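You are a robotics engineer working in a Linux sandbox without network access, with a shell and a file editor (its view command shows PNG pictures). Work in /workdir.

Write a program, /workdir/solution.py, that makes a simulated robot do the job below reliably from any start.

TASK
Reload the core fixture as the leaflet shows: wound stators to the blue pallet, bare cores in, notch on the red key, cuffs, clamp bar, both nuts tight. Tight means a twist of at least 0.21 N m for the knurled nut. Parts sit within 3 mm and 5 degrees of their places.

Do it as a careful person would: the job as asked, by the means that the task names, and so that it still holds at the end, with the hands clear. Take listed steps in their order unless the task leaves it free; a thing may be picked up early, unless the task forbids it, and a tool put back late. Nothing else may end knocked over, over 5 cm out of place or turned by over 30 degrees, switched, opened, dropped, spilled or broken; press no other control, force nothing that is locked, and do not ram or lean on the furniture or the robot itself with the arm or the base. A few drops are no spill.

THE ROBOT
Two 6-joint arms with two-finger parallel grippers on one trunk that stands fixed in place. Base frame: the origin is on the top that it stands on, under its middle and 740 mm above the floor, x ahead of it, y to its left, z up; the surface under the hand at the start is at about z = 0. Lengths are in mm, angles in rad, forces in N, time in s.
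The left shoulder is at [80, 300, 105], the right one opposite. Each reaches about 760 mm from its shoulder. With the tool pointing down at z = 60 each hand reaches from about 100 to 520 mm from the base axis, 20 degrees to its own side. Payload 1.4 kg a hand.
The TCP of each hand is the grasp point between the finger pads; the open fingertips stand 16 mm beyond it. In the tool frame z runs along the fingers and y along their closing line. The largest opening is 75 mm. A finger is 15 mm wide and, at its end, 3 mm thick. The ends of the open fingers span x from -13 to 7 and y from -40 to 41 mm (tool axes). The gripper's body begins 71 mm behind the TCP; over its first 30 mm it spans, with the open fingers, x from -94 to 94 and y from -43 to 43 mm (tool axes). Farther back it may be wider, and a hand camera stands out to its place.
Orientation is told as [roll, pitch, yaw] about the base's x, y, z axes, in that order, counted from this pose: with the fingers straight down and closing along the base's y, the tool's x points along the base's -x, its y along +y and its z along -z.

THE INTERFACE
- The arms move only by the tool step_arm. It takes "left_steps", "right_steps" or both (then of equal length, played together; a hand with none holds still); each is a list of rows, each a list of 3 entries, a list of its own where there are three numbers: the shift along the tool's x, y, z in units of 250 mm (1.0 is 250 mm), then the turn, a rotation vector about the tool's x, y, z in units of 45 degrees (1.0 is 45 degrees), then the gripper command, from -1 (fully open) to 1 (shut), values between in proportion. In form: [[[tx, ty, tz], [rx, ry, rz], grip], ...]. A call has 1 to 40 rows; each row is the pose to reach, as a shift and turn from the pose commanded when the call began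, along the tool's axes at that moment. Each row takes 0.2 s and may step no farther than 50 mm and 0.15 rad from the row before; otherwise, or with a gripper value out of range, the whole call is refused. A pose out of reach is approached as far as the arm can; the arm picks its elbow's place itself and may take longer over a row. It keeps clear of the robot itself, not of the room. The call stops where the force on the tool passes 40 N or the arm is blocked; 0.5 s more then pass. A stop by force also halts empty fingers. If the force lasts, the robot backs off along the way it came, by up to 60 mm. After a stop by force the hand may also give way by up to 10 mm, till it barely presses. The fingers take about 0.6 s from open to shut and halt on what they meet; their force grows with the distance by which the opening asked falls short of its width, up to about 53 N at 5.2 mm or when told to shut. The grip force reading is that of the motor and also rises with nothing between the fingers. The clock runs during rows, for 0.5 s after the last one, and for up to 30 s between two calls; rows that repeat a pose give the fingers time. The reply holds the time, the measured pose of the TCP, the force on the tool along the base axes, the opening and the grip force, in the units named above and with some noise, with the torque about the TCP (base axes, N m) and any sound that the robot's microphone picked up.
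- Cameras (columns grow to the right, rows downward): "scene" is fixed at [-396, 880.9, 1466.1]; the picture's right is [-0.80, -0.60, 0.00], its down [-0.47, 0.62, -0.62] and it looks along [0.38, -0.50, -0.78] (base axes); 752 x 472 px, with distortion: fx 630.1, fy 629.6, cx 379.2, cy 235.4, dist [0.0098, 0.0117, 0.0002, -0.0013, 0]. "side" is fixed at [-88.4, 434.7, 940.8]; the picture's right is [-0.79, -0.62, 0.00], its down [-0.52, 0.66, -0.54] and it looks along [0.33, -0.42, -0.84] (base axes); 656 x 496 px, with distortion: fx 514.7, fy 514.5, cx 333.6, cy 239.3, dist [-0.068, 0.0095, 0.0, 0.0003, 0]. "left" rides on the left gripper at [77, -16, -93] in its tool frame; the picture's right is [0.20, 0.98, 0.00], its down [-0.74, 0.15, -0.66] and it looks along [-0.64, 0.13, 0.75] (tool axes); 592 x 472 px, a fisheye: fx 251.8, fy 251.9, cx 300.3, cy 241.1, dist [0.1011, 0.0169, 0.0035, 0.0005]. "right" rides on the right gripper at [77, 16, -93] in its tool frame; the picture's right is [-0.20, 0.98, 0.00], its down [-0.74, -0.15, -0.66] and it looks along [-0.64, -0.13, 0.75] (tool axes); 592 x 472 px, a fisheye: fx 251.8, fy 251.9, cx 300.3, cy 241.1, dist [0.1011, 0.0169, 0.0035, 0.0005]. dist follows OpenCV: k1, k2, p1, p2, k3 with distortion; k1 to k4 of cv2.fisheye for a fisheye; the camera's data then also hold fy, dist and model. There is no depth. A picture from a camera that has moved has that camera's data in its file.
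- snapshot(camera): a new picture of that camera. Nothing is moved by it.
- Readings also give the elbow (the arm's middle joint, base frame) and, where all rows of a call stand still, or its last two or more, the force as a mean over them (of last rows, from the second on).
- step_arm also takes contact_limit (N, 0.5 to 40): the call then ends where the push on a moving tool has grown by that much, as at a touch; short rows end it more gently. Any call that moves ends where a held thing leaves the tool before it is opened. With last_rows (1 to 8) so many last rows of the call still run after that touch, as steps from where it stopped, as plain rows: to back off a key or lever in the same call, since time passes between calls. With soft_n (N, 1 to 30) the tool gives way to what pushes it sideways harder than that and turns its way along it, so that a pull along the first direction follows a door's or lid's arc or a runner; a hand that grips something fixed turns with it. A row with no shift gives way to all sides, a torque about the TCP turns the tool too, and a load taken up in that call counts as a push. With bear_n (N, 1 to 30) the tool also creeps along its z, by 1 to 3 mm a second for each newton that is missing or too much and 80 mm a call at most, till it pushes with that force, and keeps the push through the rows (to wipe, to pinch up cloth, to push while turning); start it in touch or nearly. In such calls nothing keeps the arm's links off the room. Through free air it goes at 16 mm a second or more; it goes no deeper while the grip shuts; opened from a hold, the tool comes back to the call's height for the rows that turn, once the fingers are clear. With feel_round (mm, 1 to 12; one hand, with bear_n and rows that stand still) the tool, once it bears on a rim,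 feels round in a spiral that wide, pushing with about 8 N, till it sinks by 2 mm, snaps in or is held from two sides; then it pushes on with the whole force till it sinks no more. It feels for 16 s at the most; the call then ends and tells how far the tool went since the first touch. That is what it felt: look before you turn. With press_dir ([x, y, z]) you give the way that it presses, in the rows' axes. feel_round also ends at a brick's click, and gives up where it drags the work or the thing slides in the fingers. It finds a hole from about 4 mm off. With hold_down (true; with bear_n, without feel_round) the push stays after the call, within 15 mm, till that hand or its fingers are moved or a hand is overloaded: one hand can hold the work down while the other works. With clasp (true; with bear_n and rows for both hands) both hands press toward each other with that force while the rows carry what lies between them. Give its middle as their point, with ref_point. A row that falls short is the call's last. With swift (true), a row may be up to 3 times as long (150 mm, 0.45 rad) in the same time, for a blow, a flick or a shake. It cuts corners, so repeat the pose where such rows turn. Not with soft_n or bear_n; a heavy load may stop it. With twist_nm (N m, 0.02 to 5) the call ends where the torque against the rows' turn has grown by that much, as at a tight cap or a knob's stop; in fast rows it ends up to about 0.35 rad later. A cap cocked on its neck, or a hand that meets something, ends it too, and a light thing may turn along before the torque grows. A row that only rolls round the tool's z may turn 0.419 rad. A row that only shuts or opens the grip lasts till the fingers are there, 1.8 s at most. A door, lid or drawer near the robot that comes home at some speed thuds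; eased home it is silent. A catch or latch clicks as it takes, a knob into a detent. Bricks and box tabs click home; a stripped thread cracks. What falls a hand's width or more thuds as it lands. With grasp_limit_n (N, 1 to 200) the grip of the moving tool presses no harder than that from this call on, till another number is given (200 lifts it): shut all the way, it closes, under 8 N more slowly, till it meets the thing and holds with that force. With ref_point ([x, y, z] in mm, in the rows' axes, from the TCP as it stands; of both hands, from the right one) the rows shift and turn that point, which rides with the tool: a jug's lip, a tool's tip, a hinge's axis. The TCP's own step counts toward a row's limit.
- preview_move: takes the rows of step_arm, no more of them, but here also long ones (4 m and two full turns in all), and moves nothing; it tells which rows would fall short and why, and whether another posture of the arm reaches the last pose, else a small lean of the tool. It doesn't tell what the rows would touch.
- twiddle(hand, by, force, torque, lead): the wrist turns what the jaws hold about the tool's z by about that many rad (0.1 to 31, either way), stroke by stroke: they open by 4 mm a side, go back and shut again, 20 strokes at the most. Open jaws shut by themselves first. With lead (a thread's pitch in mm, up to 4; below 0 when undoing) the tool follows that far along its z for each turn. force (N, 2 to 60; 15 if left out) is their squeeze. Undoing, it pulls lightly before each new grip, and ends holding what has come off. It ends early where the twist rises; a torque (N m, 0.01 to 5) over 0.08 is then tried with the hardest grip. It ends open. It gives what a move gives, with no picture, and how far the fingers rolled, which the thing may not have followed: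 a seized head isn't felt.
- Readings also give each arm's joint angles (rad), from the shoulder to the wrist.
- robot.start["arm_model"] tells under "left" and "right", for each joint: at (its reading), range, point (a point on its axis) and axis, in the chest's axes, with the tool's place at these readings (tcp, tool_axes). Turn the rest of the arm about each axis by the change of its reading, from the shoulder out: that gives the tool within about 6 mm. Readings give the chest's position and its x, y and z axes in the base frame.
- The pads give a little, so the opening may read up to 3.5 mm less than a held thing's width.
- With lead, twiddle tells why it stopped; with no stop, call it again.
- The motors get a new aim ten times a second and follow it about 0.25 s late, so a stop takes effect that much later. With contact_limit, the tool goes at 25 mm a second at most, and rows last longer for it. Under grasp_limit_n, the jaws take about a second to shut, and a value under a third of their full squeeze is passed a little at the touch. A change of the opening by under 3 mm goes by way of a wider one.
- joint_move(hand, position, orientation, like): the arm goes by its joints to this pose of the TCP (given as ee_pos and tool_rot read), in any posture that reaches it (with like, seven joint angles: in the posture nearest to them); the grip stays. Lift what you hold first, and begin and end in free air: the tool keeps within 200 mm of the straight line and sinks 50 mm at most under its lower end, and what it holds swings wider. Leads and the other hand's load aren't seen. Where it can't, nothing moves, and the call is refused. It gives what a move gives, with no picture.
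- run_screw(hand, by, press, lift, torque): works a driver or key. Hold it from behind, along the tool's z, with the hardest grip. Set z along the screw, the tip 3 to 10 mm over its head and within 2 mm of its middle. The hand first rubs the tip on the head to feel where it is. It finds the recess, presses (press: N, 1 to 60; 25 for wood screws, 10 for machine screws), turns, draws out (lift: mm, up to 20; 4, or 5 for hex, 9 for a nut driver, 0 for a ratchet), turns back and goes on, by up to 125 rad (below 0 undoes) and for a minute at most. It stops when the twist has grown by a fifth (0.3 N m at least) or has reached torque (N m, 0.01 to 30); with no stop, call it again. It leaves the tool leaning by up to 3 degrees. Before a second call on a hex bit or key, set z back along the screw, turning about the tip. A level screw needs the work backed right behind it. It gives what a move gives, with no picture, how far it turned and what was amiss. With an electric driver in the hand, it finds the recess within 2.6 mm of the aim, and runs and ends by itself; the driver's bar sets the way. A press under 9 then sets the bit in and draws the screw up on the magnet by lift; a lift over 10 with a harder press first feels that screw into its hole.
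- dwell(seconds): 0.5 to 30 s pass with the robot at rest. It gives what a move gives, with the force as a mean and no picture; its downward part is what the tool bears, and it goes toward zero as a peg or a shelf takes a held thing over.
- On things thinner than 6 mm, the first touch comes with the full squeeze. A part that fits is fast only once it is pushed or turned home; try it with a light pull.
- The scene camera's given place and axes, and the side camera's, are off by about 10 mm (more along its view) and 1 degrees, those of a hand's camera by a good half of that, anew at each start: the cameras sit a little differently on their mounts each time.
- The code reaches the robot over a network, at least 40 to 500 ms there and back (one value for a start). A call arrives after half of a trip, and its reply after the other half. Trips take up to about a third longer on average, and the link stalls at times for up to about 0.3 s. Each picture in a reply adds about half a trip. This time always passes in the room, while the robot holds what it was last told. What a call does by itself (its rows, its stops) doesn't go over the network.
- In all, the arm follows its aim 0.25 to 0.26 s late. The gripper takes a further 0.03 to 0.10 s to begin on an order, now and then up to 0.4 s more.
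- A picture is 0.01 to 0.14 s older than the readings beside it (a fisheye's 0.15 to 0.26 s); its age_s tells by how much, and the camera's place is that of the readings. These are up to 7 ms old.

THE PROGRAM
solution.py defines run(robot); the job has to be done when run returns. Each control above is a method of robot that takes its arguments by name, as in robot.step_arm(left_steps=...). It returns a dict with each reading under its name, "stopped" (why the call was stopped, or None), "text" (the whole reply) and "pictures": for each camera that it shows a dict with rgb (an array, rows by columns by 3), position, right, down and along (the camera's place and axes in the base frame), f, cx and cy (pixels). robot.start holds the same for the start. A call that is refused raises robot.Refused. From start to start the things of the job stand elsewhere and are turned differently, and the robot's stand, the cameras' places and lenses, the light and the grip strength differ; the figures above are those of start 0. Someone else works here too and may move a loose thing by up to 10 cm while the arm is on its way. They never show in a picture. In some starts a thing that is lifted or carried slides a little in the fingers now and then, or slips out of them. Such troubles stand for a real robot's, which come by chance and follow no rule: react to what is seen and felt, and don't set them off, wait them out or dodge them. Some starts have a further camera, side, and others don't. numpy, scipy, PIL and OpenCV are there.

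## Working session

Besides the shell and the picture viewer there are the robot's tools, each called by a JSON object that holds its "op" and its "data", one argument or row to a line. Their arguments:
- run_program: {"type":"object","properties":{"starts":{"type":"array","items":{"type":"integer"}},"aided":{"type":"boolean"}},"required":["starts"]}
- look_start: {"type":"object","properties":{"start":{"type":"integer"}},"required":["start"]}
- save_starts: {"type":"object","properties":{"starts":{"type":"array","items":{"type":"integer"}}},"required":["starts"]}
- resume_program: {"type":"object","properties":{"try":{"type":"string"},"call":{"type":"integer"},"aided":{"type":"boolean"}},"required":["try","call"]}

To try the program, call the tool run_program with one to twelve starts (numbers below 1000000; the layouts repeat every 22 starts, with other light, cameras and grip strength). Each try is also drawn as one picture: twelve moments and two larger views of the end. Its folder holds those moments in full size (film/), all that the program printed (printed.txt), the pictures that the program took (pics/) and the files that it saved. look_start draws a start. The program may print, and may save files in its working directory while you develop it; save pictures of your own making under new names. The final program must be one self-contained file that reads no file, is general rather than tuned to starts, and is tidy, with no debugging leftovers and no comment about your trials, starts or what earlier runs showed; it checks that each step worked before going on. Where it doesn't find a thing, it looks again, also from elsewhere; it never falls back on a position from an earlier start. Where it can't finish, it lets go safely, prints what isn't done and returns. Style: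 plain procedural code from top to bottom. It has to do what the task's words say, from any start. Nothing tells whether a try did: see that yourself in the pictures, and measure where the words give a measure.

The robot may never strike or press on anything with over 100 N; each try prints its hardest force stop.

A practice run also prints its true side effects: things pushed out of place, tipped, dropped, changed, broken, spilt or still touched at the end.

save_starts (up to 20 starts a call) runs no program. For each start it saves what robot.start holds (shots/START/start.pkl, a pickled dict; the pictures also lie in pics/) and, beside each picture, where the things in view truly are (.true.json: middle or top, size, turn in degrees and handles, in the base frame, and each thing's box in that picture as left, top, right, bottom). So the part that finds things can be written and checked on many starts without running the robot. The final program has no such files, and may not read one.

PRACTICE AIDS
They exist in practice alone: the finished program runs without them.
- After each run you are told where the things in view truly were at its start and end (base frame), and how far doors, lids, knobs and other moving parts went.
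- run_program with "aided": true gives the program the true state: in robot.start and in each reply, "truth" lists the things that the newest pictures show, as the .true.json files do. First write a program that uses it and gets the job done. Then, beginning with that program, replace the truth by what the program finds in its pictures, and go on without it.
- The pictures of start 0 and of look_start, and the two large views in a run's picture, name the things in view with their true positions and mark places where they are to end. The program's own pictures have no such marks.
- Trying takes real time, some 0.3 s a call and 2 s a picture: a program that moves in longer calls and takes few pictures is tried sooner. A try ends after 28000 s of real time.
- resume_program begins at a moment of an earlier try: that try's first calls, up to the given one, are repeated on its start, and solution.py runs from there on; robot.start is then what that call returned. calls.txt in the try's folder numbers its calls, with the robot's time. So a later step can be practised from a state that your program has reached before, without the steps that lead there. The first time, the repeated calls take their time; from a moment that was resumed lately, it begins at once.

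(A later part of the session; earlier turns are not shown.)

```bash
cd /workdir; cat src/c_vision.py src/d_calib.py
```

```text
# ---------------------------------------------------------------- pictures

def nominal_mount(hand):
    along = unit(np.array([-0.6427, 0.1333 * SIDE[hand], 0.7544]))
    right = np.array([0.2032 * SIDE[hand], 0.9791, 0.0])
    right = unit(right - along * (along @ right))
    return np.array([77.4, -16 * SIDE[hand], -94.0]), np.stack([right, cross(along, right), along], 1)


def project(view, local):
    """Fisheye pixels of points given in the camera's frame."""
    x, y, z = np.moveaxis(local.astype(np.float32), -1, 0)
    fx, fy, cx, cy, k1, k2, k3, k4 = view["lens"]
    radius = np.sqrt(x * x + y * y) + 1e-6
    angle = np.arctan2(radius, z)
    square = angle * angle
    scale = angle * (1 + square * (k1 + square * (k2 + square * (k3 + square * k4)))) / radius
    return np.stack([x * scale * fx + cx, y * scale * fy + cy], -1)


def pixels(view, points):
    return project(view, (points - view["pose"][0]) @ view["pose"][1])


def sample(image, where):
    flat = where.reshape(-1, 2).astype(np.float32)
    grid = np.vstack([flat, np.zeros((512 - len(flat) % 512, 2), np.float32)]).reshape(-1, 512, 2)
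    values = cv2.remap(image, grid, None, cv2.INTER_LINEAR).reshape((-1,) + image.shape[2:])
    return values[:len(flat)].reshape(where.shape[:-1] + image.shape[2:]).astype(np.float32)


def make_view(picture):
    """Edge maps of a picture. An edge is a vector of its strength at twice the angle of its normal."""
    rgb = np.array(picture["rgb"])
    rows, cols = np.ogrid[:rgb.shape[0], :rgb.shape[1]]
    lit = (np.hypot(cols - picture["cx"], rows - picture["cy"]) < 298).astype(np.uint8)
    lit[:2] = lit[-2:] = lit[:, :2] = lit[:, -2:] = 0
    smooth = cv2.GaussianBlur(rgb.astype(np.float32), (0, 0), 0.7)
    gain = 150 / (cv2.GaussianBlur(smooth.mean(2), (0, 0), 2)[..., None] + 0.3 * smooth.mean() + 15)
    gx, gy = (gain * cv2.Sobel(smooth, cv2.CV_32F, *order, scale=1 / 8) for order in ((1, 0), (0, 1)))
    size = np.sqrt((gx * gx + gy * gy).mean(2))[..., None] + 1e-3
    edge = np.dstack([(gx * gx - gy * gy).mean(2), 2 * (gx * gy).mean(2)]) / size
    return dict(rgb=rgb, lit=lit, clear=lit, edge=(edge * 64).astype(np.int16),
                flow=(cv2.GaussianBlur(edge / (size + 4), (0, 0), 2.0) * 1000).astype(np.int16),
                lens=[float(v) for v in (picture["f"], picture["fy"], picture["cx"], picture["cy"], *picture["dist"])])


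def ramp(value, low, high):
    return np.clip((value - low) / (high - low), 0, 1)


def chroma(rgb):
    """Log ratios of red to green and of green to blue."""
    level = np.log(cv2.GaussianBlur(rgb.astype(np.float32), (0, 0), 0.8) + 8)
    return level[..., :2] - level[..., 1:]


def add_colours(view, bench):
    """Maps of how much each pixel looks like each material, judged against the bench's colour."""
    red, yellow = np.moveaxis(chroma(view["rgb"]) - bench, -1, 0)
    level = cv2.blur(view["rgb"].max(2), (3, 3)).astype(np.float32)
    light, glare = level / np.percentile(level[view["clear"] > 0], 60), ramp(level, 240, 252)
    maps = dict(
        blue=ramp(-yellow, 0.12, 0.25),
        copper=ramp(red, 0.1, 0.24) * ramp(yellow - 0.15 * red, -0.03, 0.03) * ramp(1.4 * red - yellow, -0.05, 0.1),
        brass=np.maximum(ramp(yellow, 0.24, 0.4) * ramp(0.65 * yellow - red, 0, 0.08) * ramp(red, -0.08, 0), 0.45 * glare),
        cream=np.maximum(ramp(yellow - 0.5 * abs(red - 0.05), 0.05, 0.11) * ramp(-yellow, -0.36, -0.27)
                         * ramp(yellow - red, 0, 0.04) * ramp(light, 0.5, 0.8), 0.6 * glare),
        red=ramp(red - 2 * np.maximum(yellow, 0), 0.05, 0.45))
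    view.update({name: (255 * values).astype(np.uint8) for name, values in maps.items()})


def finger_points(points, sign, width):
    return points * [1, sign, 1] + [0, sign * width / 2, 0]


def mask_gripper(view, mount):
    """Marks the pixels that the gripper itself covers as not clear."""
    hulls = [finger_points(part, sign, view["width"]) for part in FINGER_PARTS for sign in (1, -1)]
    hulls.append(np.array([(x, y, z) for x, z in ((-94, -58), (8, -68), (8, -150)) for y in (-43, 43)], float))
    covered = np.zeros_like(view["lit"])
    for hull in hulls:
        dense = (hull[:, None, None] + (hull[None, :, None] - hull[:, None, None]) * np.linspace(0, 1, 5)[:, None])
        outline = project(view, carry(invert(mount), dense.reshape(-1, 3)))
        cv2.fillConvexPoly(covered, cv2.convexHull(outline.astype(np.int32)), 1)
    view["clear"] = view["lit"] & (1 - cv2.dilate(covered, np.ones((7, 7), np.uint8)))


def placed_edges(pose, edges):
    return carry(pose, edges[:, :3]), edges[:, 3:] @ np.swapaxes(pose[1], -1, -2)


def placed_solids(pose, solids):
    """Solids as rows of their middle, their sizes and their axes."""
    solids = np.array(solids, float)
    return np.hstack([carry(pose, solids[:, :3]), solids[:, 3:], np.tile(pose[1].ravel(), (len(solids), 1))])


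def hidden(points, eye, solids, skin=0.5):
    """Which points lie behind one of the solids, seen from the eye."""
    boxes, tubes = solids[solids[:, 6] == 0], solids[solids[:, 6] > 0]
    start, ray = (np.einsum("pbi,bij->pbj", vectors - boxes[:, :3], boxes[:, 8:].reshape(-1, 3, 3))
                  for vectors in (points[:, None], eye[None, None]))
    low, high = np.sort([(sign * (boxes[:, 3:6] - skin) - start) / (ray - start + 1e-7) for sign in (1, -1)], 0)
    boxed = (np.maximum(low.max(-1), 0) < np.minimum(high.min(-1), 1)).any(1)
    half, outer, inner, axis = tubes[:, 5] - skin, tubes[:, 6] - skin, tubes[:, 7], tubes[:, 10::3]
    start, ray = points[:, None] - tubes[:, :3], (eye - points)[:, None]
    start_z, ray_z = (start * axis).sum(-1), (ray * axis).sum(-1) + 1e-7
    low, high = np.clip(np.sort([(-half - start_z) / ray_z, (half - start_z) / ray_z], 0), 0, 1)
    a = (ray * ray).sum(-1) - ray_z**2 + 1e-9
    b = (start * ray).sum(-1) - start_z * ray_z
    c = (start * start).sum(-1) - start_z**2
    least, first, last = (c + t * (2 * b + a * t) for t in (np.clip(-b / a, low, high), low, high))
    walled = (np.maximum(first, last) > (inner + skin)**2) | (inner == 0)
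    return boxed | ((high > low) & (least < outer**2) & walled).any(1)


def across(tangent):
    """What to multiply an edge vector with to get its strength along this tangent."""
    x, y = tangent[..., 0], tangent[..., 1]
    return np.stack([y * y - x * x, -2 * x * y], -1) / (x * x + y * y + 1e-12)[..., None]


def match_edges(view, points, tangents, centre, reach):
    """Looks for the edges within some pixels of where they should be.

    Gives the normal equations for a shift and a turn about the centre, and how many points are
    in sight and how many of them lie on an edge.
    """
    spots = pixels(view, points)
    seen = sample(view["clear"], spots) > 0
    if seen.sum() < 4:
        return np.zeros((6, 6)), np.zeros(6), 0, 0.0
    points, tangents, spots = points[seen], tangents[seen], spots[seen]
    slope = (pixels(view, points[:, None] + 0.25 * np.eye(3)) - spots[:, None]) * 4
    along = (slope * tangents[..., None]).sum(1)
    normal = unit(along[:, ::-1] * [1, -1])
    steps = np.arange(-int(5 * reach) - 1, int(5 * reach) + 2) * 0.5
    edge = sample(view["edge"], spots[:, None] + steps[:, None] * normal[:, None]) / 64
    strength = np.maximum(2 * (edge * across(along)[:, None]).sum(-1) - norm(edge), 0)
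    before, at, after = strength[:, :-2], strength[:, 1:-1], strength[:, 2:]
    merit = (at >= before) * (at > after) * at / (at + 5) * np.exp(-0.5 * (steps[1:-1] / reach)**2)
    best = np.arange(len(points)), merit.argmax(1)
    before, at, after = before[best], at[best], after[best]
    offset = steps[1:-1][best[1]] + 0.25 * (before - after) / np.minimum(before - 2 * at + after, -1e-6)
    trust = (merit[best] > 0) * at**2 / (at**2 + 9)
    offset = np.where(trust > 0, offset, 0)
    weight = trust / (1 + (2 * offset / reach)**2) / reach**2
    gain = (slope * normal[:, None]).sum(-1)
    rows = np.hstack([gain, cross(points - centre, gain)])
    return (rows.T * weight) @ rows, (rows.T * weight) @ offset, len(points), (trust * np.exp(-offset**2 / 2)).sum()


def edge_merit(view, poses, probes):
    """For many poses: how well each probe lies along an edge of the picture."""
    points, tangents = placed_edges([part.astype(np.float32) for part in compose(invert(view["pose"]), poses)],
                                    probes.astype(np.float32))
    spots = project(view, points)
    merit = (sample(view["flow"], spots) * across(project(view, points + tangents) - spots)).sum(-1) / 1000
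    return merit * sample(view["clear"], spots)


def evolve(merit, poses, spread, rounds, size=400):
    """The best pose found by varying the better ones less and less. The spread is a 6 x 6 factor."""
    random = np.random.default_rng(0)
    scores = np.concatenate([merit((poses[0][k:k + 2000], poses[1][k:k + 2000]))
                             for k in range(0, len(poses[0]), 2000)])
    for k in range(rounds):
        best = np.argsort(-scores)[:max(4, int(size / 8 * 0.7**k))]
        parents = np.resize(best, size)
        young = nudge((poses[0][parents], poses[1][parents]), random.normal(size=(size, 6)) @ spread.T * 0.75**k)
        poses = [np.concatenate([old[best], new]) for old, new in zip(poses, young)]
        scores = np.concatenate([scores[best], merit(young)])
    return (poses[0][scores.argmax()], poses[1][scores.argmax()]), scores.max()


# ---------------------------------------------------------------- calibration

# One Gaussian belief holds six numbers each for an arm's joint offsets, their play, their passing errors,
# the camera's place on the gripper and the place of the arm's foot, and then where the two stands are.
ARM_INDEX = {"right": 0, "left": 30}
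OFFSET, PLAY, PASSING, MOUNT, FOOT = range(0, 30, 6)
STAND_INDEX = {"fixture": 60, "pallet": 63}
PASSING_ERROR = 0.002
TRUST = 0.3
FLEX = np.array([0, 2, 1, 10, 10, 0]) * 1e-6
GRIPPER_MIDDLE, GRIPPER_WEIGHT = np.array([-30.0, 0.0, -110.0]), 10.0
belief = {}


def foot_point(hand):
    return np.array([60, 300 * SIDE[hand], 0])


def reset_belief():
    arm_mean = np.r_[np.zeros(6), [-0.0012] * 6, np.zeros(16), -0.018, 0]
    arm_spread = np.r_[[0.035] * 6, [0.0012] * 6, [PASSING_ERROR] * 6, [0.7] * 3, [0.0025] * 3, 2, 3, 2, 0.004, 0.004, 0]
    shared = np.vstack([np.vstack([np.zeros((FOOT, 6)), lever(foot_point(hand))]) for hand in HANDS] + [np.zeros((6, 6))])
    belief["mean"] = np.r_[arm_mean, arm_mean, 245, -40, 0, 280, -330, 0]
    belief["cov"] = (np.diag(np.r_[arm_spread, arm_spread, 25, 130, 0.07, 100, 200, 0.3]**2 + 1e-10)
                     + shared * np.array([0, 0, 3, 0.006, 0.009, 0])**2 @ shared.T)
    belief["joints"] = {hand: np.zeros(6) for hand in HANDS}
    belief["stands"] = ["fixture"]


def arm_numbers(hand, first):
    return belief["mean"][ARM_INDEX[hand] + first:][:6]


def stand_pose(name):
    x, y, yaw = belief["mean"][STAND_INDEX[name]:][:3]
    return np.array([x, y, 0.0]), turn(2, yaw)


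def mount_pose(hand):
    return nudge(nominal_mount(hand), arm_numbers(hand, MOUNT))


def readings_pose(hand):
    """The frame in which an arm's readings are given."""
    return compose(nudge((foot_point(hand), np.eye(3)), arm_numbers(hand, FOOT)), (-foot_point(hand), np.eye(3)))


def forward(hand, q):
    """The tool's pose at one or many sets of true joint angles, and a point and the axis of each joint."""
    frame, (tool, points, axes) = readings_pose(hand), chain(hand, q)
    return compose(frame, tool), carry(frame, points), axes @ frame[1].T


def inverse(hand, pose):
    return chain_angles(hand, compose(invert(readings_pose(hand)), pose))


def jacobian(hand, q, point):
    """How a point of the tool frame shifts, and the tool turns, as each joint turns."""
    tool, points, axes = forward(hand, q)
    return np.vstack([cross(axes, tool[0] + tool[1] @ point - points).T, axes.T])


def joint_error(hand, q, way, load):
    """True less read joint angles, given the way in which each joint moved last and the weight in the hand."""
    weight = GRIPPER_WEIGHT + load
    flex = FLEX * weight * jacobian(hand, q, GRIPPER_MIDDLE * GRIPPER_WEIGHT / weight)[2]
    return arm_numbers(hand, OFFSET) + arm_numbers(hand, PLAY) * way + arm_numbers(hand, PASSING) - flex


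def corrected(hand, joints, way, load):
    return joints + joint_error(hand, joints + arm_numbers(hand, OFFSET), way, load)


def aim_view(view):
    """Sets the view's tool and camera poses from its joint readings."""
    hand = view["hand"]
    view["tool"], view["points"], view["axes"] = forward(hand, corrected(hand, view["joints"], view["way"], view["load"]))
    view["pose"] = compose(view["tool"], mount_pose(hand))


def stand_basis(view, name, centre):
    """How a stand seems to shift at the centre, and to turn, for a change of each number of the belief."""
    joints = np.vstack([cross(view["axes"], centre - view["points"]).T, view["axes"].T])
    mount = lever(centre - view["pose"][0]) @ np.kron(np.eye(2), view["tool"][1])
    foot = lever(centre - foot_point(view["hand"]))
    basis = np.zeros((6, len(belief["mean"])))
    basis[:, ARM_INDEX[view["hand"]]:][:, :30] = -np.hstack([joints, joints * view["way"], joints, mount, foot])
    basis[:, STAND_INDEX[name]:][:, :3] = lever(centre - stand_pose(name)[0])[:, [0, 1, 5]]
    return basis


def fit_mount(hand, views):
    """Finds the camera's place on the gripper from the outline of the open fingers."""
    view = dict(views[0], pose=nominal_mount(hand))
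    for key in ("edge", "flow"):
        view[key] = np.mean([v[key] for v in views], 0, dtype=np.float32)
    chains = [finger_points(np.array(chain), sign, view["width"])
              for sign, finger in zip((-SIDE[hand], SIDE[hand]), FINGER_EDGES) for chain in finger]
    edges = np.vstack([path(chain, 2.0) for chain in chains])
    factor = np.zeros((6, 6))
    factor[:3, :3], factor[3:, 3:] = view["pose"][1] * [7, 7, 16], 0.01 * np.eye(3)
    poses = nudge((np.zeros(3), np.eye(3)), np.random.default_rng(0).normal(size=(32000, 6)) * [1, 1, 1, 0, 0, 0] @ factor.T)
    (shift, _), _ = evolve(lambda poses: edge_merit(view, poses, edges[::2]).sum(1), poses, np.diag([1.5] * 3 + [0] * 3), 6)
    step, prior = np.r_[-shift, 0, 0, 0], np.linalg.inv(factor @ factor.T)
    for reach in (3, 2, 2, 1.5, 1, 1, 1):
        view["pose"] = nudge(nominal_mount(hand), step)
        info, pull, seen, hits = match_edges(view, edges[:, :3], edges[:, 3:], view["pose"][0], reach)
        step -= np.linalg.solve(info + prior, pull + prior @ step)
    arm_numbers(hand, MOUNT)[:] = step
    return hits / max(seen, 1)


def shown_edges(view, name, solids):
    """The points and tangents of a stand's edges that a view should show."""
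    cover = np.vstack([solids] + [placed_solids(stand_pose(other), SHAPES[other]["solids"]) for other in belief["stands"]])
    edges = np.hstack(placed_edges(stand_pose(name), SHAPES[name]["edges"]))
    edges = edges[sample(view["clear"], pixels(view, edges[:, :3])) > 0]
    return edges[~hidden(edges[:, :3], view["pose"][0], cover)]


def search_stands(view, probes, count):
    """The middle of some edge points and its pose in the camera's frame, searched as far as the belief leaves it open."""
    centre = probes[:, :3].mean(0)
    basis, probes = stand_basis(view, "fixture", centre), probes - np.r_[centre, 0, 0, 0]
    factor = np.linalg.cholesky(1.5 * basis @ belief["cov"] @ basis.T + np.diag([3, 3, 3, 0.008, 0.008, 0.008])**2)
    poses = nudge((centre, np.eye(3)), np.random.default_rng(0).normal(size=(count, 6)) @ factor.T)
    spread = np.minimum(0.5 * norm(factor), [3, 3, 5, 0.03, 0.03, 0.02])
    pose, _ = evolve(lambda poses: edge_merit(view, poses, probes).sum(1), poses, np.diag(spread), 7, min(400, count // 8))
    return centre, compose(invert(view["pose"]), pose)


def fit_belief(view, solids, found=None):
    """The belief that fits the stands' edges best, starting at a found pose or else at the present belief."""
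    start, prior = belief["mean"], np.linalg.inv(belief["cov"])
    fixture = stand_pose("fixture")
    for reach in (0, 0, 0) * bool(found) + (3, 2, 1.5, 1, 1):
        info, pull, seen, hits = prior.copy(), prior @ (start - belief["mean"]), 0, 0
        for name in belief["stands"] if reach else ["fixture"]:
            if reach:
                edges, centre = shown_edges(view, name, solids), stand_pose(name)[0]
                weight, push, count, good = match_edges(view, edges[:, :3], edges[:, 3:], centre, reach)
                seen, hits = seen + count, hits + good
            else:
                centre, rot = compose(compose(stand_pose(name), invert(fixture)), (found[0], np.eye(3)))
                weight = np.diag([10, 10, 3, 1e4, 1e5, 1e5])
                push = weight @ difference(compose(view["pose"], found[1]), (centre, rot))
            basis = stand_basis(view, name, centre)
            info, pull = info + TRUST * basis.T @ weight @ basis, pull + TRUST * basis.T @ push
        belief["mean"] = belief["mean"] + np.linalg.solve(info, pull)
        aim_view(view)
    mean, belief["mean"] = belief["mean"], start
    aim_view(view)
    return dict(mean=mean, info=info, seen=seen, hits=hits, surprise=(mean - start) @ prior @ (mean - start))


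def localise(view, solids=np.zeros((0, 17)), wide=0, keep=True):
    """Corrects the belief by the fixture and the pallet in a view. Gives how many edge points fit."""
    hand, fade = view["hand"], np.ones(len(belief["mean"]))
    fade[ARM_INDEX[hand] + PASSING:][:6] = 0.9 * np.exp(-norm(view["joints"] - belief["joints"][hand]))
    belief["joints"][hand] = view["joints"]
    belief["mean"] = belief["mean"] * fade
    belief["cov"] = belief["cov"] * np.outer(fade, fade) + np.diag(1 - fade**2) * PASSING_ERROR**2
    aim_view(view)
    if wide:
        probes = np.hstack(placed_edges(stand_pose("fixture"), SHAPES["fixture"]["probes"]))
        fit = fit_belief(view, solids, search_stands(view, probes, wide))
    else:
        fit = fit_belief(view, solids)
        probes = np.vstack([shown_edges(view, name, solids) for name in belief["stands"]])
        if len(probes) > 80 and fit["hits"] < 0.7 * fit["seen"]:
            other = fit_belief(view, solids, search_stands(view, probes[::1 + len(probes) // 170], 1600))
            fit = max(fit, other, key=lambda option: option["hits"] - option["surprise"])
    view["fit"] = (fit["seen"], fit["hits"], fit["surprise"])
    good = fit["hits"] > max(25, 0.4 * fit["seen"]) + fit["surprise"]
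    if good and keep:
        belief.update(mean=fit["mean"], cov=np.linalg.inv(fit["info"]))
        aim_view(view)
    return fit["hits"] * good


def calibrate(views):
    """Calibrates both arms from the survey's views, the one that shows the fixture best first."""
    for hand in HANDS:
        own = [view for view in views if view["hand"] == hand]
        if fit_mount(hand, [view for view in own if view["width"] > 70]) < 0.6:
            return False
        for view in own:
            mask_gripper(view, mount_pose(hand))
            aim_view(view)
    for hand in HANDS:
        facing = [view for view in views if view["hand"] == hand and abs(view["tool"][0][1]) < 190]
        hits = [localise(view, wide=12000, keep=False) for view in facing]
        if max(hits) < 200 or not localise(facing[np.argmax(hits)], wide=12000):
            return False
        for k in np.argsort(hits)[-2::-1]:
            localise(facing[k], wide=3200)
    return True
```

```bash
cd /workdir; cat src/e_parts.py
```

```text
# ---------------------------------------------------------------- finding the parts

WANTED = {"stator": 4, "core": 4, "cuff": 4, "bar": 1, "nut": 2}
CELL = 2.0
BENCH = np.dstack(np.meshgrid(np.arange(-30, 690, CELL), np.arange(-780, 780, CELL), [0.0], indexing="ij"))
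NO_SOLIDS = np.zeros((0, 17))
ANGLES = np.radians(np.arange(0, 360, 2.5))
MARKED, BLANK = 0.14, 0.08


def outline(shape, spacing, side=0.12):
    """A round part's edges for an eye on its x side. The side is its radius over the eye's distance."""
    across_x, across_y = side, np.sqrt(1 - side**2)
    return np.vstack([circle(r, z, spacing=spacing) for r, z in shape["rings"]]
                     + [path([(r * across_x, sign * r * across_y, z) for z in ends], spacing)
                        for r, *ends in shape["walls"] for sign in (1, -1)])


def prepare_shapes():
    """For each round part: coloured patches, and how much of them and of its edges shows from each side."""
    for shape in SHAPES.values():
        if "rings" not in shape:
            continue
        rows = [np.zeros((0, 6))]
        for _, _, z, _, _, half, outer, inner in shape["solids"][shape["painted"]]:
            width = (outer - inner) / 2
            for r, height, outward, upward in ((outer, z, 2 * half, 0), (inner, z, -2 * half, 0),
                                               *[(inner + k * width, z + sign * half, 0, sign * width)
                                                 for k in (0.5, 1.5) for sign in (1, -1)]):
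                ring = circle(r, height, spacing=10)
                normal = outward * cross(ring[:, 3:], UP) + upward * UP
                rows.append(np.hstack([ring[:, :3], normal * 2 * np.pi * r / len(ring)]))
        shape["patches"], shape["probes"] = np.vstack(rows), outline(shape, 8)
        solids = placed_solids((np.zeros(3), np.eye(3)), shape["solids"])
        shape["patch_share"], shape["probe_share"] = [], []
        for angle in np.linspace(0, np.pi, 37):
            sight = np.array([np.sin(angle), 0, np.cos(angle)])
            shape["patch_share"].append(np.maximum(shape["patches"][:, 3:] @ sight, 0)
                                        * ~hidden(shape["patches"][:, :3], 220 * sight, solids))
            shape["probe_share"].append(norm(cross(shape["probes"][:, 3:], sight))
                                        * ~hidden(shape["probes"][:, :3], 220 * sight, solids))


def facing(poses, eye):
    """Round parts turned about their axes till their x faces the eye, and the angle of sight's index."""
    axis, sight = poses[1][..., 2], unit(eye - poses[0] + 1e-3)
    lift = np.clip((axis * sight).sum(-1), -1, 1)
    x = unit(sight - lift[..., None] * axis)
    return (poses[0], np.stack([x, cross(axis, x), axis], -1)), np.rint(np.arccos(lift) * 36 / np.pi).astype(int)


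def colour_share(kind, view, poses):
    """The areas of a round part that show its colour in a view, and that should."""
    shape = SHAPES[kind]
    turned, index = facing(poses, view["pose"][0])
    spots = pixels(view, carry(turned, shape["patches"][:, :3]))
    area = np.array(shape["patch_share"])[index] * sample(view["clear"], spots)
    return (area * sample(view[shape["colour"]], spots)).sum(-1) / 255, area.sum(-1)


def part_merit(kind, views, poses):
    shape, merit = SHAPES[kind], 0
    for view in views:
        if "rings" not in shape:
            merit += edge_merit(view, poses, shape["probes"]).sum(1)
            continue
        turned, index = facing(poses, view["pose"][0])
        merit += (edge_merit(view, turned, shape["probes"]) * np.array(shape["probe_share"])[index]).sum(1)
        if shape["colour"]:
            coloured, whole = colour_share(kind, view, poses)
            merit += np.maximum(coloured - 0.4 * whole, 0.2 * (coloured - 0.4 * whole)) / 25
    return merit


def fit_part(kind, pose, views, solids=NO_SOLIDS, spread=(3, 3, 3, 0.08, 0.08, 0.08), start=None):
    """Fits a part that is thought to be at a pose to the views. Gives its pose and the share of its edges found."""
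    shape, prior = SHAPES[kind], np.diag(1 / np.array(spread, float)**2)
    step = difference(start or pose, pose)
    for reach in (2.5, 2, 1.5, 1, 1):
        now, info, pull, seen, hits = nudge(pose, step), prior, -prior @ step, 0, 0
        cover = np.vstack([solids, placed_solids(now, shape["solids"])])
        for view in views:
            eye = view["pose"][0]
            if "rings" in shape:
                side = shape["walls"][0][0] / max(norm(cross(eye - now[0], now[1][:, 2])), 40)
                points, tangents = placed_edges(facing(now, eye)[0], outline(shape, 2.0, side))
            else:
                points, tangents = placed_edges(now, shape["edges"])
            shown = ~hidden(points, eye, cover)
            weight, push, count, good = match_edges(view, points[shown], tangents[shown], now[0], reach)
            info, pull, seen, hits = info + 0.3 * weight, pull + 0.3 * push, seen + count, hits + good
        step = step + np.linalg.solve(info, pull)
    return nudge(pose, step), hits / max(seen, 40)


def sight_of(view, centre, radius, solids):
    """How well a view shows a ball: the share of it in clear sight, less from afar."""
    points = centre + circle(radius, 0, spacing=99)[:, :3] * np.tile([[1], [0.4]], (6, 1))
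    shown = (sample(view["clear"], pixels(view, points)) > 0) & ~hidden(points, view["pose"][0], solids)
    return shown.mean()**2 * min(1, 250 / norm(view["pose"][0] - centre))**2


def votes(views, colour, level):
    """A map of the bench: how much the views agree on a colour, or else on a core's twelve slots."""
    offsets = np.arange(-13, 14) * CELL
    ring = np.hypot(*np.meshgrid(offsets, offsets))
    slots = np.exp(12j * np.arctan2(*np.meshgrid(offsets, offsets))) * ramp(-abs(ring - 20.5), -4.5, -2.5)
    total, weights, points = 0, 0.02, (BENCH + level * UP).astype(np.float32)
    for view in views:
        local = (points - view["pose"][0].astype(np.float32)) @ view["pose"][1].astype(np.float32)
        spots, distance = project(view, local), norm(local)
        weight = sample(view["clear"], spots) * (300 * (view["pose"][0][2] - level) / distance**2)**2
        if colour:
            value = sample(view[colour], spots) / 255
        else:
            grey = np.log(sample(view["rgb"][..., 1], spots) + 8)
            value = np.hypot(*[cv2.filter2D(grey, -1, part) for part in (slots.real, slots.imag)]) / 25
        total, weights = total + weight * value, weights + weight
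    return (total / weights).astype(np.float32)


def peaks(values, count, gap, least):
    """The bench points with the highest values, at least a gap apart."""
    values, found = values.copy(), []
    while len(found) < count and values.max() > least:
        row, col = np.unravel_index(values.argmax(), values.shape)
        found.append(BENCH[row, col])
        cv2.circle(values, (int(col), int(row)), int(gap / CELL), 0, -1)
    return found


def scatter(centre, shifts, tilt, count):
    """Random poses round a point, tilted by up to some angle and turned any way."""
    random = np.random.default_rng(0)
    rot = turn(2, random.uniform(0, 2 * np.pi, count)) @ turn(1, tilt * random.uniform(0, 1, count))
    return centre + random.normal(size=(count, 3)) * shifts, rot


def best_views(views, centre, radius, solids):
    sights = np.array([sight_of(view, centre + 10 * UP, radius, solids) for view in views])
    return [views[k] for k in np.argsort(-sights)[:4] if sights[k] > max(0.1, 0.25 * sights.max())]


def polar_levels(view, pose, radii, height):
    """Log colours on rings round a part's axis, at each 2.5 degrees, and whether they are in clear sight."""
    points = turn(2, ANGLES)[:, None, :, 0] * radii[:, None] + height * UP
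    spots = pixels(view, carry(pose, points))
    return np.log(sample(view["rgb"], spots) + 8), sample(view["clear"], spots)


def shows_top(pose, view):
    """How squarely a view faces a part's top, from -1 to 1."""
    return unit(view["pose"][0] - pose[0]) @ pose[1][:, 2]


def upended(pose):
    return pose[0], pose[1] * [1, -1, -1]


def red_mark(pose, views):
    """The angle round a core's top at which its red tooth is, and how clearly that shows."""
    redness = 0 * ANGLES
    for view in views:
        levels, clear = polar_levels(view, pose, np.array([19.5, 21, 22.5, 24, 25]), 12.5)
        red = (levels @ [1, -0.5, -0.5]).mean(1)
        redness += (shows_top(pose, view) > 0.2) * clear.min(1) * (red - np.median(red)) / len(views)
    near = (redness.argmax() + np.arange(-4, 5)) % len(ANGLES)
    weights = np.maximum(redness[near] - 0.3 * redness.max(), 0)
    return np.angle((weights * np.exp(1j * ANGLES[near])).sum()), redness.max()


def lead_marks(pose, view):
    """How clearly the arc of coloured leads shows on a stator's top."""
    levels, clear = polar_levels(view, pose, np.arange(14.5, 26, 0.5), 23.5)
    green = levels @ [-1, 2, -1]
    ridge = green[:, 5:-5] - np.maximum(green[:, :-10], green[:, 10:])
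    return median_filter(ridge * clear[:, 5:-5], (25, 1), mode="wrap").max()


def quality(kind, pose, views, edges, least=0.0):
    """From 0 to 1: how well a fitted part agrees with the views. Missing colour lowers it, down to a least share."""
    if kind == "bar":
        return edges
    if kind == "core":
        return edges * (0.6 + 0.4 * ramp(max(red_mark(end, views)[1] for end in (pose, upended(pose))), 0.04, 0.12))
    coloured, whole = np.sum([colour_share(kind, view, pose) for view in views], 0)
    return edges * np.clip(coloured / (0.65 * whole + 1e-9), least, 1)


def headed(kind, pose, views, before):
    """A round part's pose turned about its axis: x at a core's red tooth if that shows, else as it was before."""
    if kind == "core" and (mark := red_mark(pose, views))[1] > MARKED:
        return pose[0], pose[1] @ turn(2, mark[0])
    return pose if kind == "bar" else (pose[0], pose[1] @ turn(2, heading_of(compose(invert(pose), before))))


def hull_points(kind):
    """Points on the outside of a part."""
    return np.vstack([(circle(outer, z + sign * half, spacing=16) if outer else rectangle(x, y, z + sign * half, 16))[:, :3]
                      for _, _, z, x, y, half, outer, _ in SHAPES[kind]["solids"] for sign in (1, -1)])


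def lowest(kind, poses):
    """How high a part's lowest point is in one or many poses."""
    return poses[0][..., 2] + (poses[1][..., 2, :] @ hull_points(kind).T).min(-1)


def resting(kind, pose):
    """A pose moved up or down till the part just stands on the bench."""
    return pose[0] - lowest(kind, pose) * UP, pose[1]


def fit_resting(kind, centre, tilt, views, solids):
    """Fits a round part that rests on the bench at a tilt, where a point appears to be."""
    eye, random = views[0]["pose"][0], np.random.default_rng(0)
    height = resting(kind, (centre, turn(1, tilt)))[0][2] + 0.5
    centre = eye + (centre - eye) * (eye[2] - height) / (eye[2] - centre[2])
    count = int(200 + 600 * np.sin(tilt))
    poses = centre + random.normal(size=(count, 3)) * [3, 3, 1], turn(2, random.uniform(0, 2 * np.pi, count)) @ turn(1, tilt)
    start, _ = evolve(lambda poses: part_merit(kind, views, poses), poses, np.diag([1.2, 1.2, 0.5, 0, 0, 0.12]), 4, 80)
    return fit_part(kind, (centre, start[1]), views, solids, (9, 9, 1.5, 0.004, 0.004, 0.1), start)


def rested(kind, pose, score, views, solids, least):
    """A round part's pose and its score, or those of a way to rest on the bench that fits the views as well."""
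    best = score, pose, score
    for tilt in SHAPES[kind]["tilts"] if lowest(kind, pose) < 9 else ():
        if abs(tilt - tilt_of(best[1])) < 0.4 or best[2] < 0.6 or tilt_of(best[1]) > 0.4:
            found, edges = fit_resting(kind, pose[0], tilt, views, solids)
            fit = quality(kind, found, views, edges, least)
            best = max(best, (fit + (-0.03 if tilt else 0.06), found, fit), key=lambda option: option[0])
    return best[1], max(score, best[2])


def search_part(kind, centre, views, solids, shifts=(4, 4, 5)):
    """The pose of a round part near a point, and how well it fits."""
    views = best_views(views, centre, SHAPES[kind]["solids"][0][6], solids)
    if not views:
        return None, 0

    def merit(poses):
        return part_merit(kind, views, poses) + len(views) * np.minimum(lowest(kind, poses) + 2, 0)

    poses = scatter(centre, shifts, {"stator": 1.6, "core": 0.5}.get(kind, 0.7), 1000)
    pose, _ = evolve(merit, poses, np.diag([2.5, 2.5, 3, 0.15, 0.15, 0.15]), 8, 200)
    pose, edges = fit_part(kind, pose, views, solids)
    pose, score = rested(kind, pose, quality(kind, pose, views, edges), views, solids, 0)
    return headed(kind, pose, views, pose), score


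def track_part(kind, pose, views, solids, spread, least):
    """The pose of a part near where it is thought to be, and how well it fits."""
    spread = np.array(spread, float)

    def merit(poses):
        return part_merit(kind, views, poses) - 0.4 * ((difference(poses, pose) / spread)**2).sum(1)

    steps = np.random.default_rng(0).normal(size=(600, 6)) * spread
    start, _ = evolve(merit, nudge(pose, steps), np.diag(spread / 2), 6, 150)
    found, edges = fit_part(kind, pose, views, solids, spread, start)
    return headed(kind, found, views, pose), quality(kind, found, views, edges, least)


def search_flat(kind, centre, views, shifts, heading, lean=0.0):
    """The pose of a flat-standing thing near a point, by its edges. The heading is a range of angles."""
    random = np.random.default_rng(0)
    poses = (centre + random.normal(size=(1500, 3)) * [*shifts, 0],
             turn(2, random.uniform(*heading, 1500)) @ turn(1, lean))
    return evolve(lambda poses: part_merit(kind, views, poses), poses, np.diag([3, 3, 0, 0, 0, 0.025]), 6, 150)


def blob(values):
    """The middle and the heading of the long axis of the biggest patch on a map of the bench."""
    _, labels, stats, _ = cv2.connectedComponentsWithStats((values > 0.5).astype(np.uint8))
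    if len(stats) < 2 or stats[1:, 4].max() * CELL**2 < 3000:
        return None, 0
    points = BENCH[labels == 1 + stats[1:, 4].argmax()]
    axis = np.linalg.eigh(np.cov(points[:, :2].T))[1][:, 1]
    return points.mean(0), np.arctan2(axis[1], axis[0])


# ---------------------------------------------------------------- what is where

world = {}


def solids_of(kind, pose):
    return placed_solids(pose, SHAPES[kind]["solids"])


def seat_pose(seat):
    kind, number = seat
    return compose(stand_pose(SHAPES[kind]["stand"]), (SHAPES[kind]["seats"][number], np.eye(3)))


def all_solids(without=None):
    """Everything that stands on the bench, but for one part and what is in a hand."""
    parts = [part for part in world["parts"] if part is not without and not part["hand"]]
    return np.vstack([world["fixed"]] + [solids_of(name, stand_pose(name)) for name in belief["stands"]]
                     + [solids_of(part["kind"], part["pose"]) for part in parts])


def distances(points, solids, reach=1e9):
    """For sets of points: how near each set comes to each solid. Solids beyond the reach are left out."""
    points = points.astype(np.float32)
    flat = points.reshape(-1, 3)
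    low, high = flat.min(0, initial=np.inf), flat.max(0, initial=-np.inf)
    for solid in solids.astype(np.float32):
        axes = solid[8:].reshape(3, 3)
        extent = abs(axes) @ (solid[3:6] + solid[6] * np.array([1, 1, 0])) + reach
        if (solid[:3] - extent < high).all() and (solid[:3] + extent > low).all():
            x, y, z = abs(axes.T @ (flat - solid[:3]).T) - solid[3:6, None]
            side = np.hypot(np.maximum(x, 0), np.maximum(y, 0)) + np.minimum(np.maximum(x, y), 0)
            side = np.maximum(side - solid[6], solid[7] - side) if solid[7] else side - solid[6]
            gap = np.hypot(np.maximum(side, 0), np.maximum(z, 0)) + np.minimum(np.maximum(side, z), 0)
            yield gap.reshape(points.shape[:-1])


def nearest(points, solids, reach=150):
    least = np.full(points.shape[:-1], reach, np.float32)
    for gaps in distances(points, solids, reach):
        np.minimum(least, gaps, out=least)
    return least


def parts_of(kind):
    return [part for part in world["parts"] if part["kind"] == kind]


def doubt(kind, pose, without=None):
    """How much better than usual a find has to fit: far from the fixture, sunk into something, or where one proved false."""
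    aside = abs(pose[0][1] - stand_pose("fixture")[0][1])
    sunk = -min(lowest(kind, pose), nearest(carry(pose, hull_points(kind)), all_solids(without)).min())
    return (0.5 * ramp(aside, 520, 610) + 0.25 * ramp(sunk, 4, 12)
            + 0.12 * sum(norm(pose[0] - ghost) < 20 for ghost in world["ghosts"]))


def find_bar(views, solids):
    centre, heading = blob(votes(views, "brass", SHAPES["bar"]["level"]))
    if centre is None or not (views := best_views(views, centre, 60, solids)):
        return None, 0
    pose, _ = search_flat("bar", centre, views, (12, 12), heading - np.pi / 2 + np.array([-0.08, 0.08]))
    return fit_part("bar", pose, views, solids, (3, 3, 1, 0.01, 0.01, 0.03))


def masked(view, kind, without=None):
    """A view in which the known parts of a kind's colour, but for one, count as not in clear sight."""
    clear = view["clear"].copy()
    for part in world["parts"]:
        if part is not without and SHAPES[part["kind"]]["colour"] == SHAPES[kind]["colour"]:
            corners = pixels(view, carry(part["pose"], 1.1 * hull_points(part["kind"])))
            cv2.fillConvexPoly(clear, cv2.convexHull(corners.astype(np.int32)), 0)
    return dict(view, clear=clear)


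def perches(kind, centre, views, solids):
    """A point over the bench and, for a single view, those before it at which a part may lie on top of something."""
    ray = views[0]["pose"][0] - centre
    line = centre + np.arange(0, 80, 15)[:, None] * ray / ray[2]
    touching = nearest(line[:, None] + hull_points(kind) - 10 * UP, solids).min(1) < 0
    return line[:1 + (len(views) == 1) * (touching * np.arange(len(line))).max()]


def find_round_parts(kind, views, solids):
    shape, radius = SHAPES[kind], SHAPES[kind]["solids"][0][6]
    values = votes([masked(view, kind) for view in views], shape["colour"], shape["level"])
    if shape["colour"]:
        values[values > 0.05] *= nearest(BENCH[values > 0.05] + 5 * UP, world["fixed"]) > 5
        values = cv2.GaussianBlur(values, (0, 0), 0.6 * radius / CELL)
    centres = [centre + (shape["rest"] + 4) * UP
               for centre in peaks(values, WANTED[kind] + 3, 1.6 * radius, 0.14 if shape["colour"] else 0.4)
               if all(norm((centre - part["pose"][0])[:2]) > 1.3 * radius for part in parts_of(kind))]
    return [[search_part(kind, point, views, solids) for point in perches(kind, centre, views, solids)] for centre in centres]


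def discover(kind, views):
    """Adds the parts of a kind that the views show and that aren't known yet."""
    found = [[find_bar(views, all_solids())]] if kind == "bar" else find_round_parts(kind, views, all_solids())
    best = [max([(score - doubt(kind, pose) if pose else 0, pose) for pose, score in fits], key=lambda fit: fit[0])
            for fits in found]
    for score, pose in sorted(best, key=lambda fit: -fit[0]):
        if score > 0.3 and len(parts_of(kind)) < WANTED[kind] and all(
                norm(pose[0] - part["pose"][0]) > 0.65 * SHAPES[kind]["width"] for part in parts_of(kind)):
            world["parts"].append(dict(kind=kind, pose=pose, score=score, seat=None, hand=None, misses=0, certainty=0,
                                       faulty=False))


def find_pallet(views):
    centre, _ = blob(votes(views, "blue", 8))
    if centre is None or not (views := best_views(views, centre, 50, NO_SOLIDS)):
        return False
    pose, _ = search_flat("pallet", centre, views, (4, 4), (-np.pi / 4, np.pi / 4))
    index = STAND_INDEX["pallet"] + np.arange(3)
    belief["mean"][index] = *pose[0][:2], heading_of(pose)
    belief["cov"][index, index] = np.array([3, 3, 0.03])**2
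    belief["stands"].append("pallet")
    return fit_part("pallet", pose, views)[1] > 0.35


def find_leaflet(views):
    """The leaflet's board as an obstacle, if one stands beyond the fixture."""
    centre = stand_pose("fixture")[0] + [280, 50, 5]
    views = best_views(views, centre - [60, 0, 0], 110, NO_SOLIDS)
    poses = [search_flat("leaflet", centre + [0, shift, 0], views, (30, 50), (-0.2, 0.2), 0.528) for shift in (-80, 80)]
    pose, merit = max(poses, key=lambda item: item[1])
    return solids_of("leaflet", pose) if merit > 12 else NO_SOLIDS


def map_clutter(views):
    """How far each point of the bench is from anything unknown that shows edges in every view."""
    least = np.full(BENCH.shape[:2], 1e4, np.float32)
    for view in views:
        spots = pixels(view, BENCH + 10 * UP)
        energy = sample(cv2.dilate(norm(view["flow"].astype(np.float32)), np.ones((5, 5))), spots)
        near = (sample(view["clear"], spots) > 0) & (norm(BENCH - view["pose"][0]) < 520)
        least[near] = np.minimum(least, energy)[near]
    busy = least > 170
    busy[busy] = nearest(BENCH[busy] + 8 * UP, all_solids()) > 12
    world["room"] = cv2.distanceTransform((~busy).astype(np.uint8), cv2.DIST_L2, 5) * CELL


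def room_at(points):
    return sample(world["room"], ((points - BENCH[0, 0]) / CELL)[..., 1::-1])


def map_bench(views):
    """Calibrates the arms and finds the stands, the obstacles and the parts."""
    if not calibrate(views):
        return False
    world.update(parts=[], ghosts=[], fixed=placed_solids((np.zeros(3), np.eye(3)), ROBOT_SOLIDS))
    for hand in HANDS:
        own = [view for view in views if view["hand"] == hand]
        world[hand] = np.median([np.median(chroma(view["rgb"])[view["clear"] > 0][::9], 0) for view in own], 0)
    for view in views:
        aim_view(view)
        add_colours(view, world[view["hand"]])
    if not find_pallet(views):
        return False
    belief["cov"] *= 2
    for view in views:
        localise(view)
    dots = [sum(sample(view["red"], pixels(view, carry(stand_pose("fixture"), NESTS + [x, 0, 38]))).sum()
                for view in views) for x in (32.5, -32.5)]
    belief["mean"][STAND_INDEX["fixture"] + 2] += np.pi * (dots[1] > dots[0])
    world["fixed"] = np.vstack([world["fixed"], find_leaflet(views)])
    for kind in WANTED:
        discover(kind, views)
    map_clutter(views)
    return True
```

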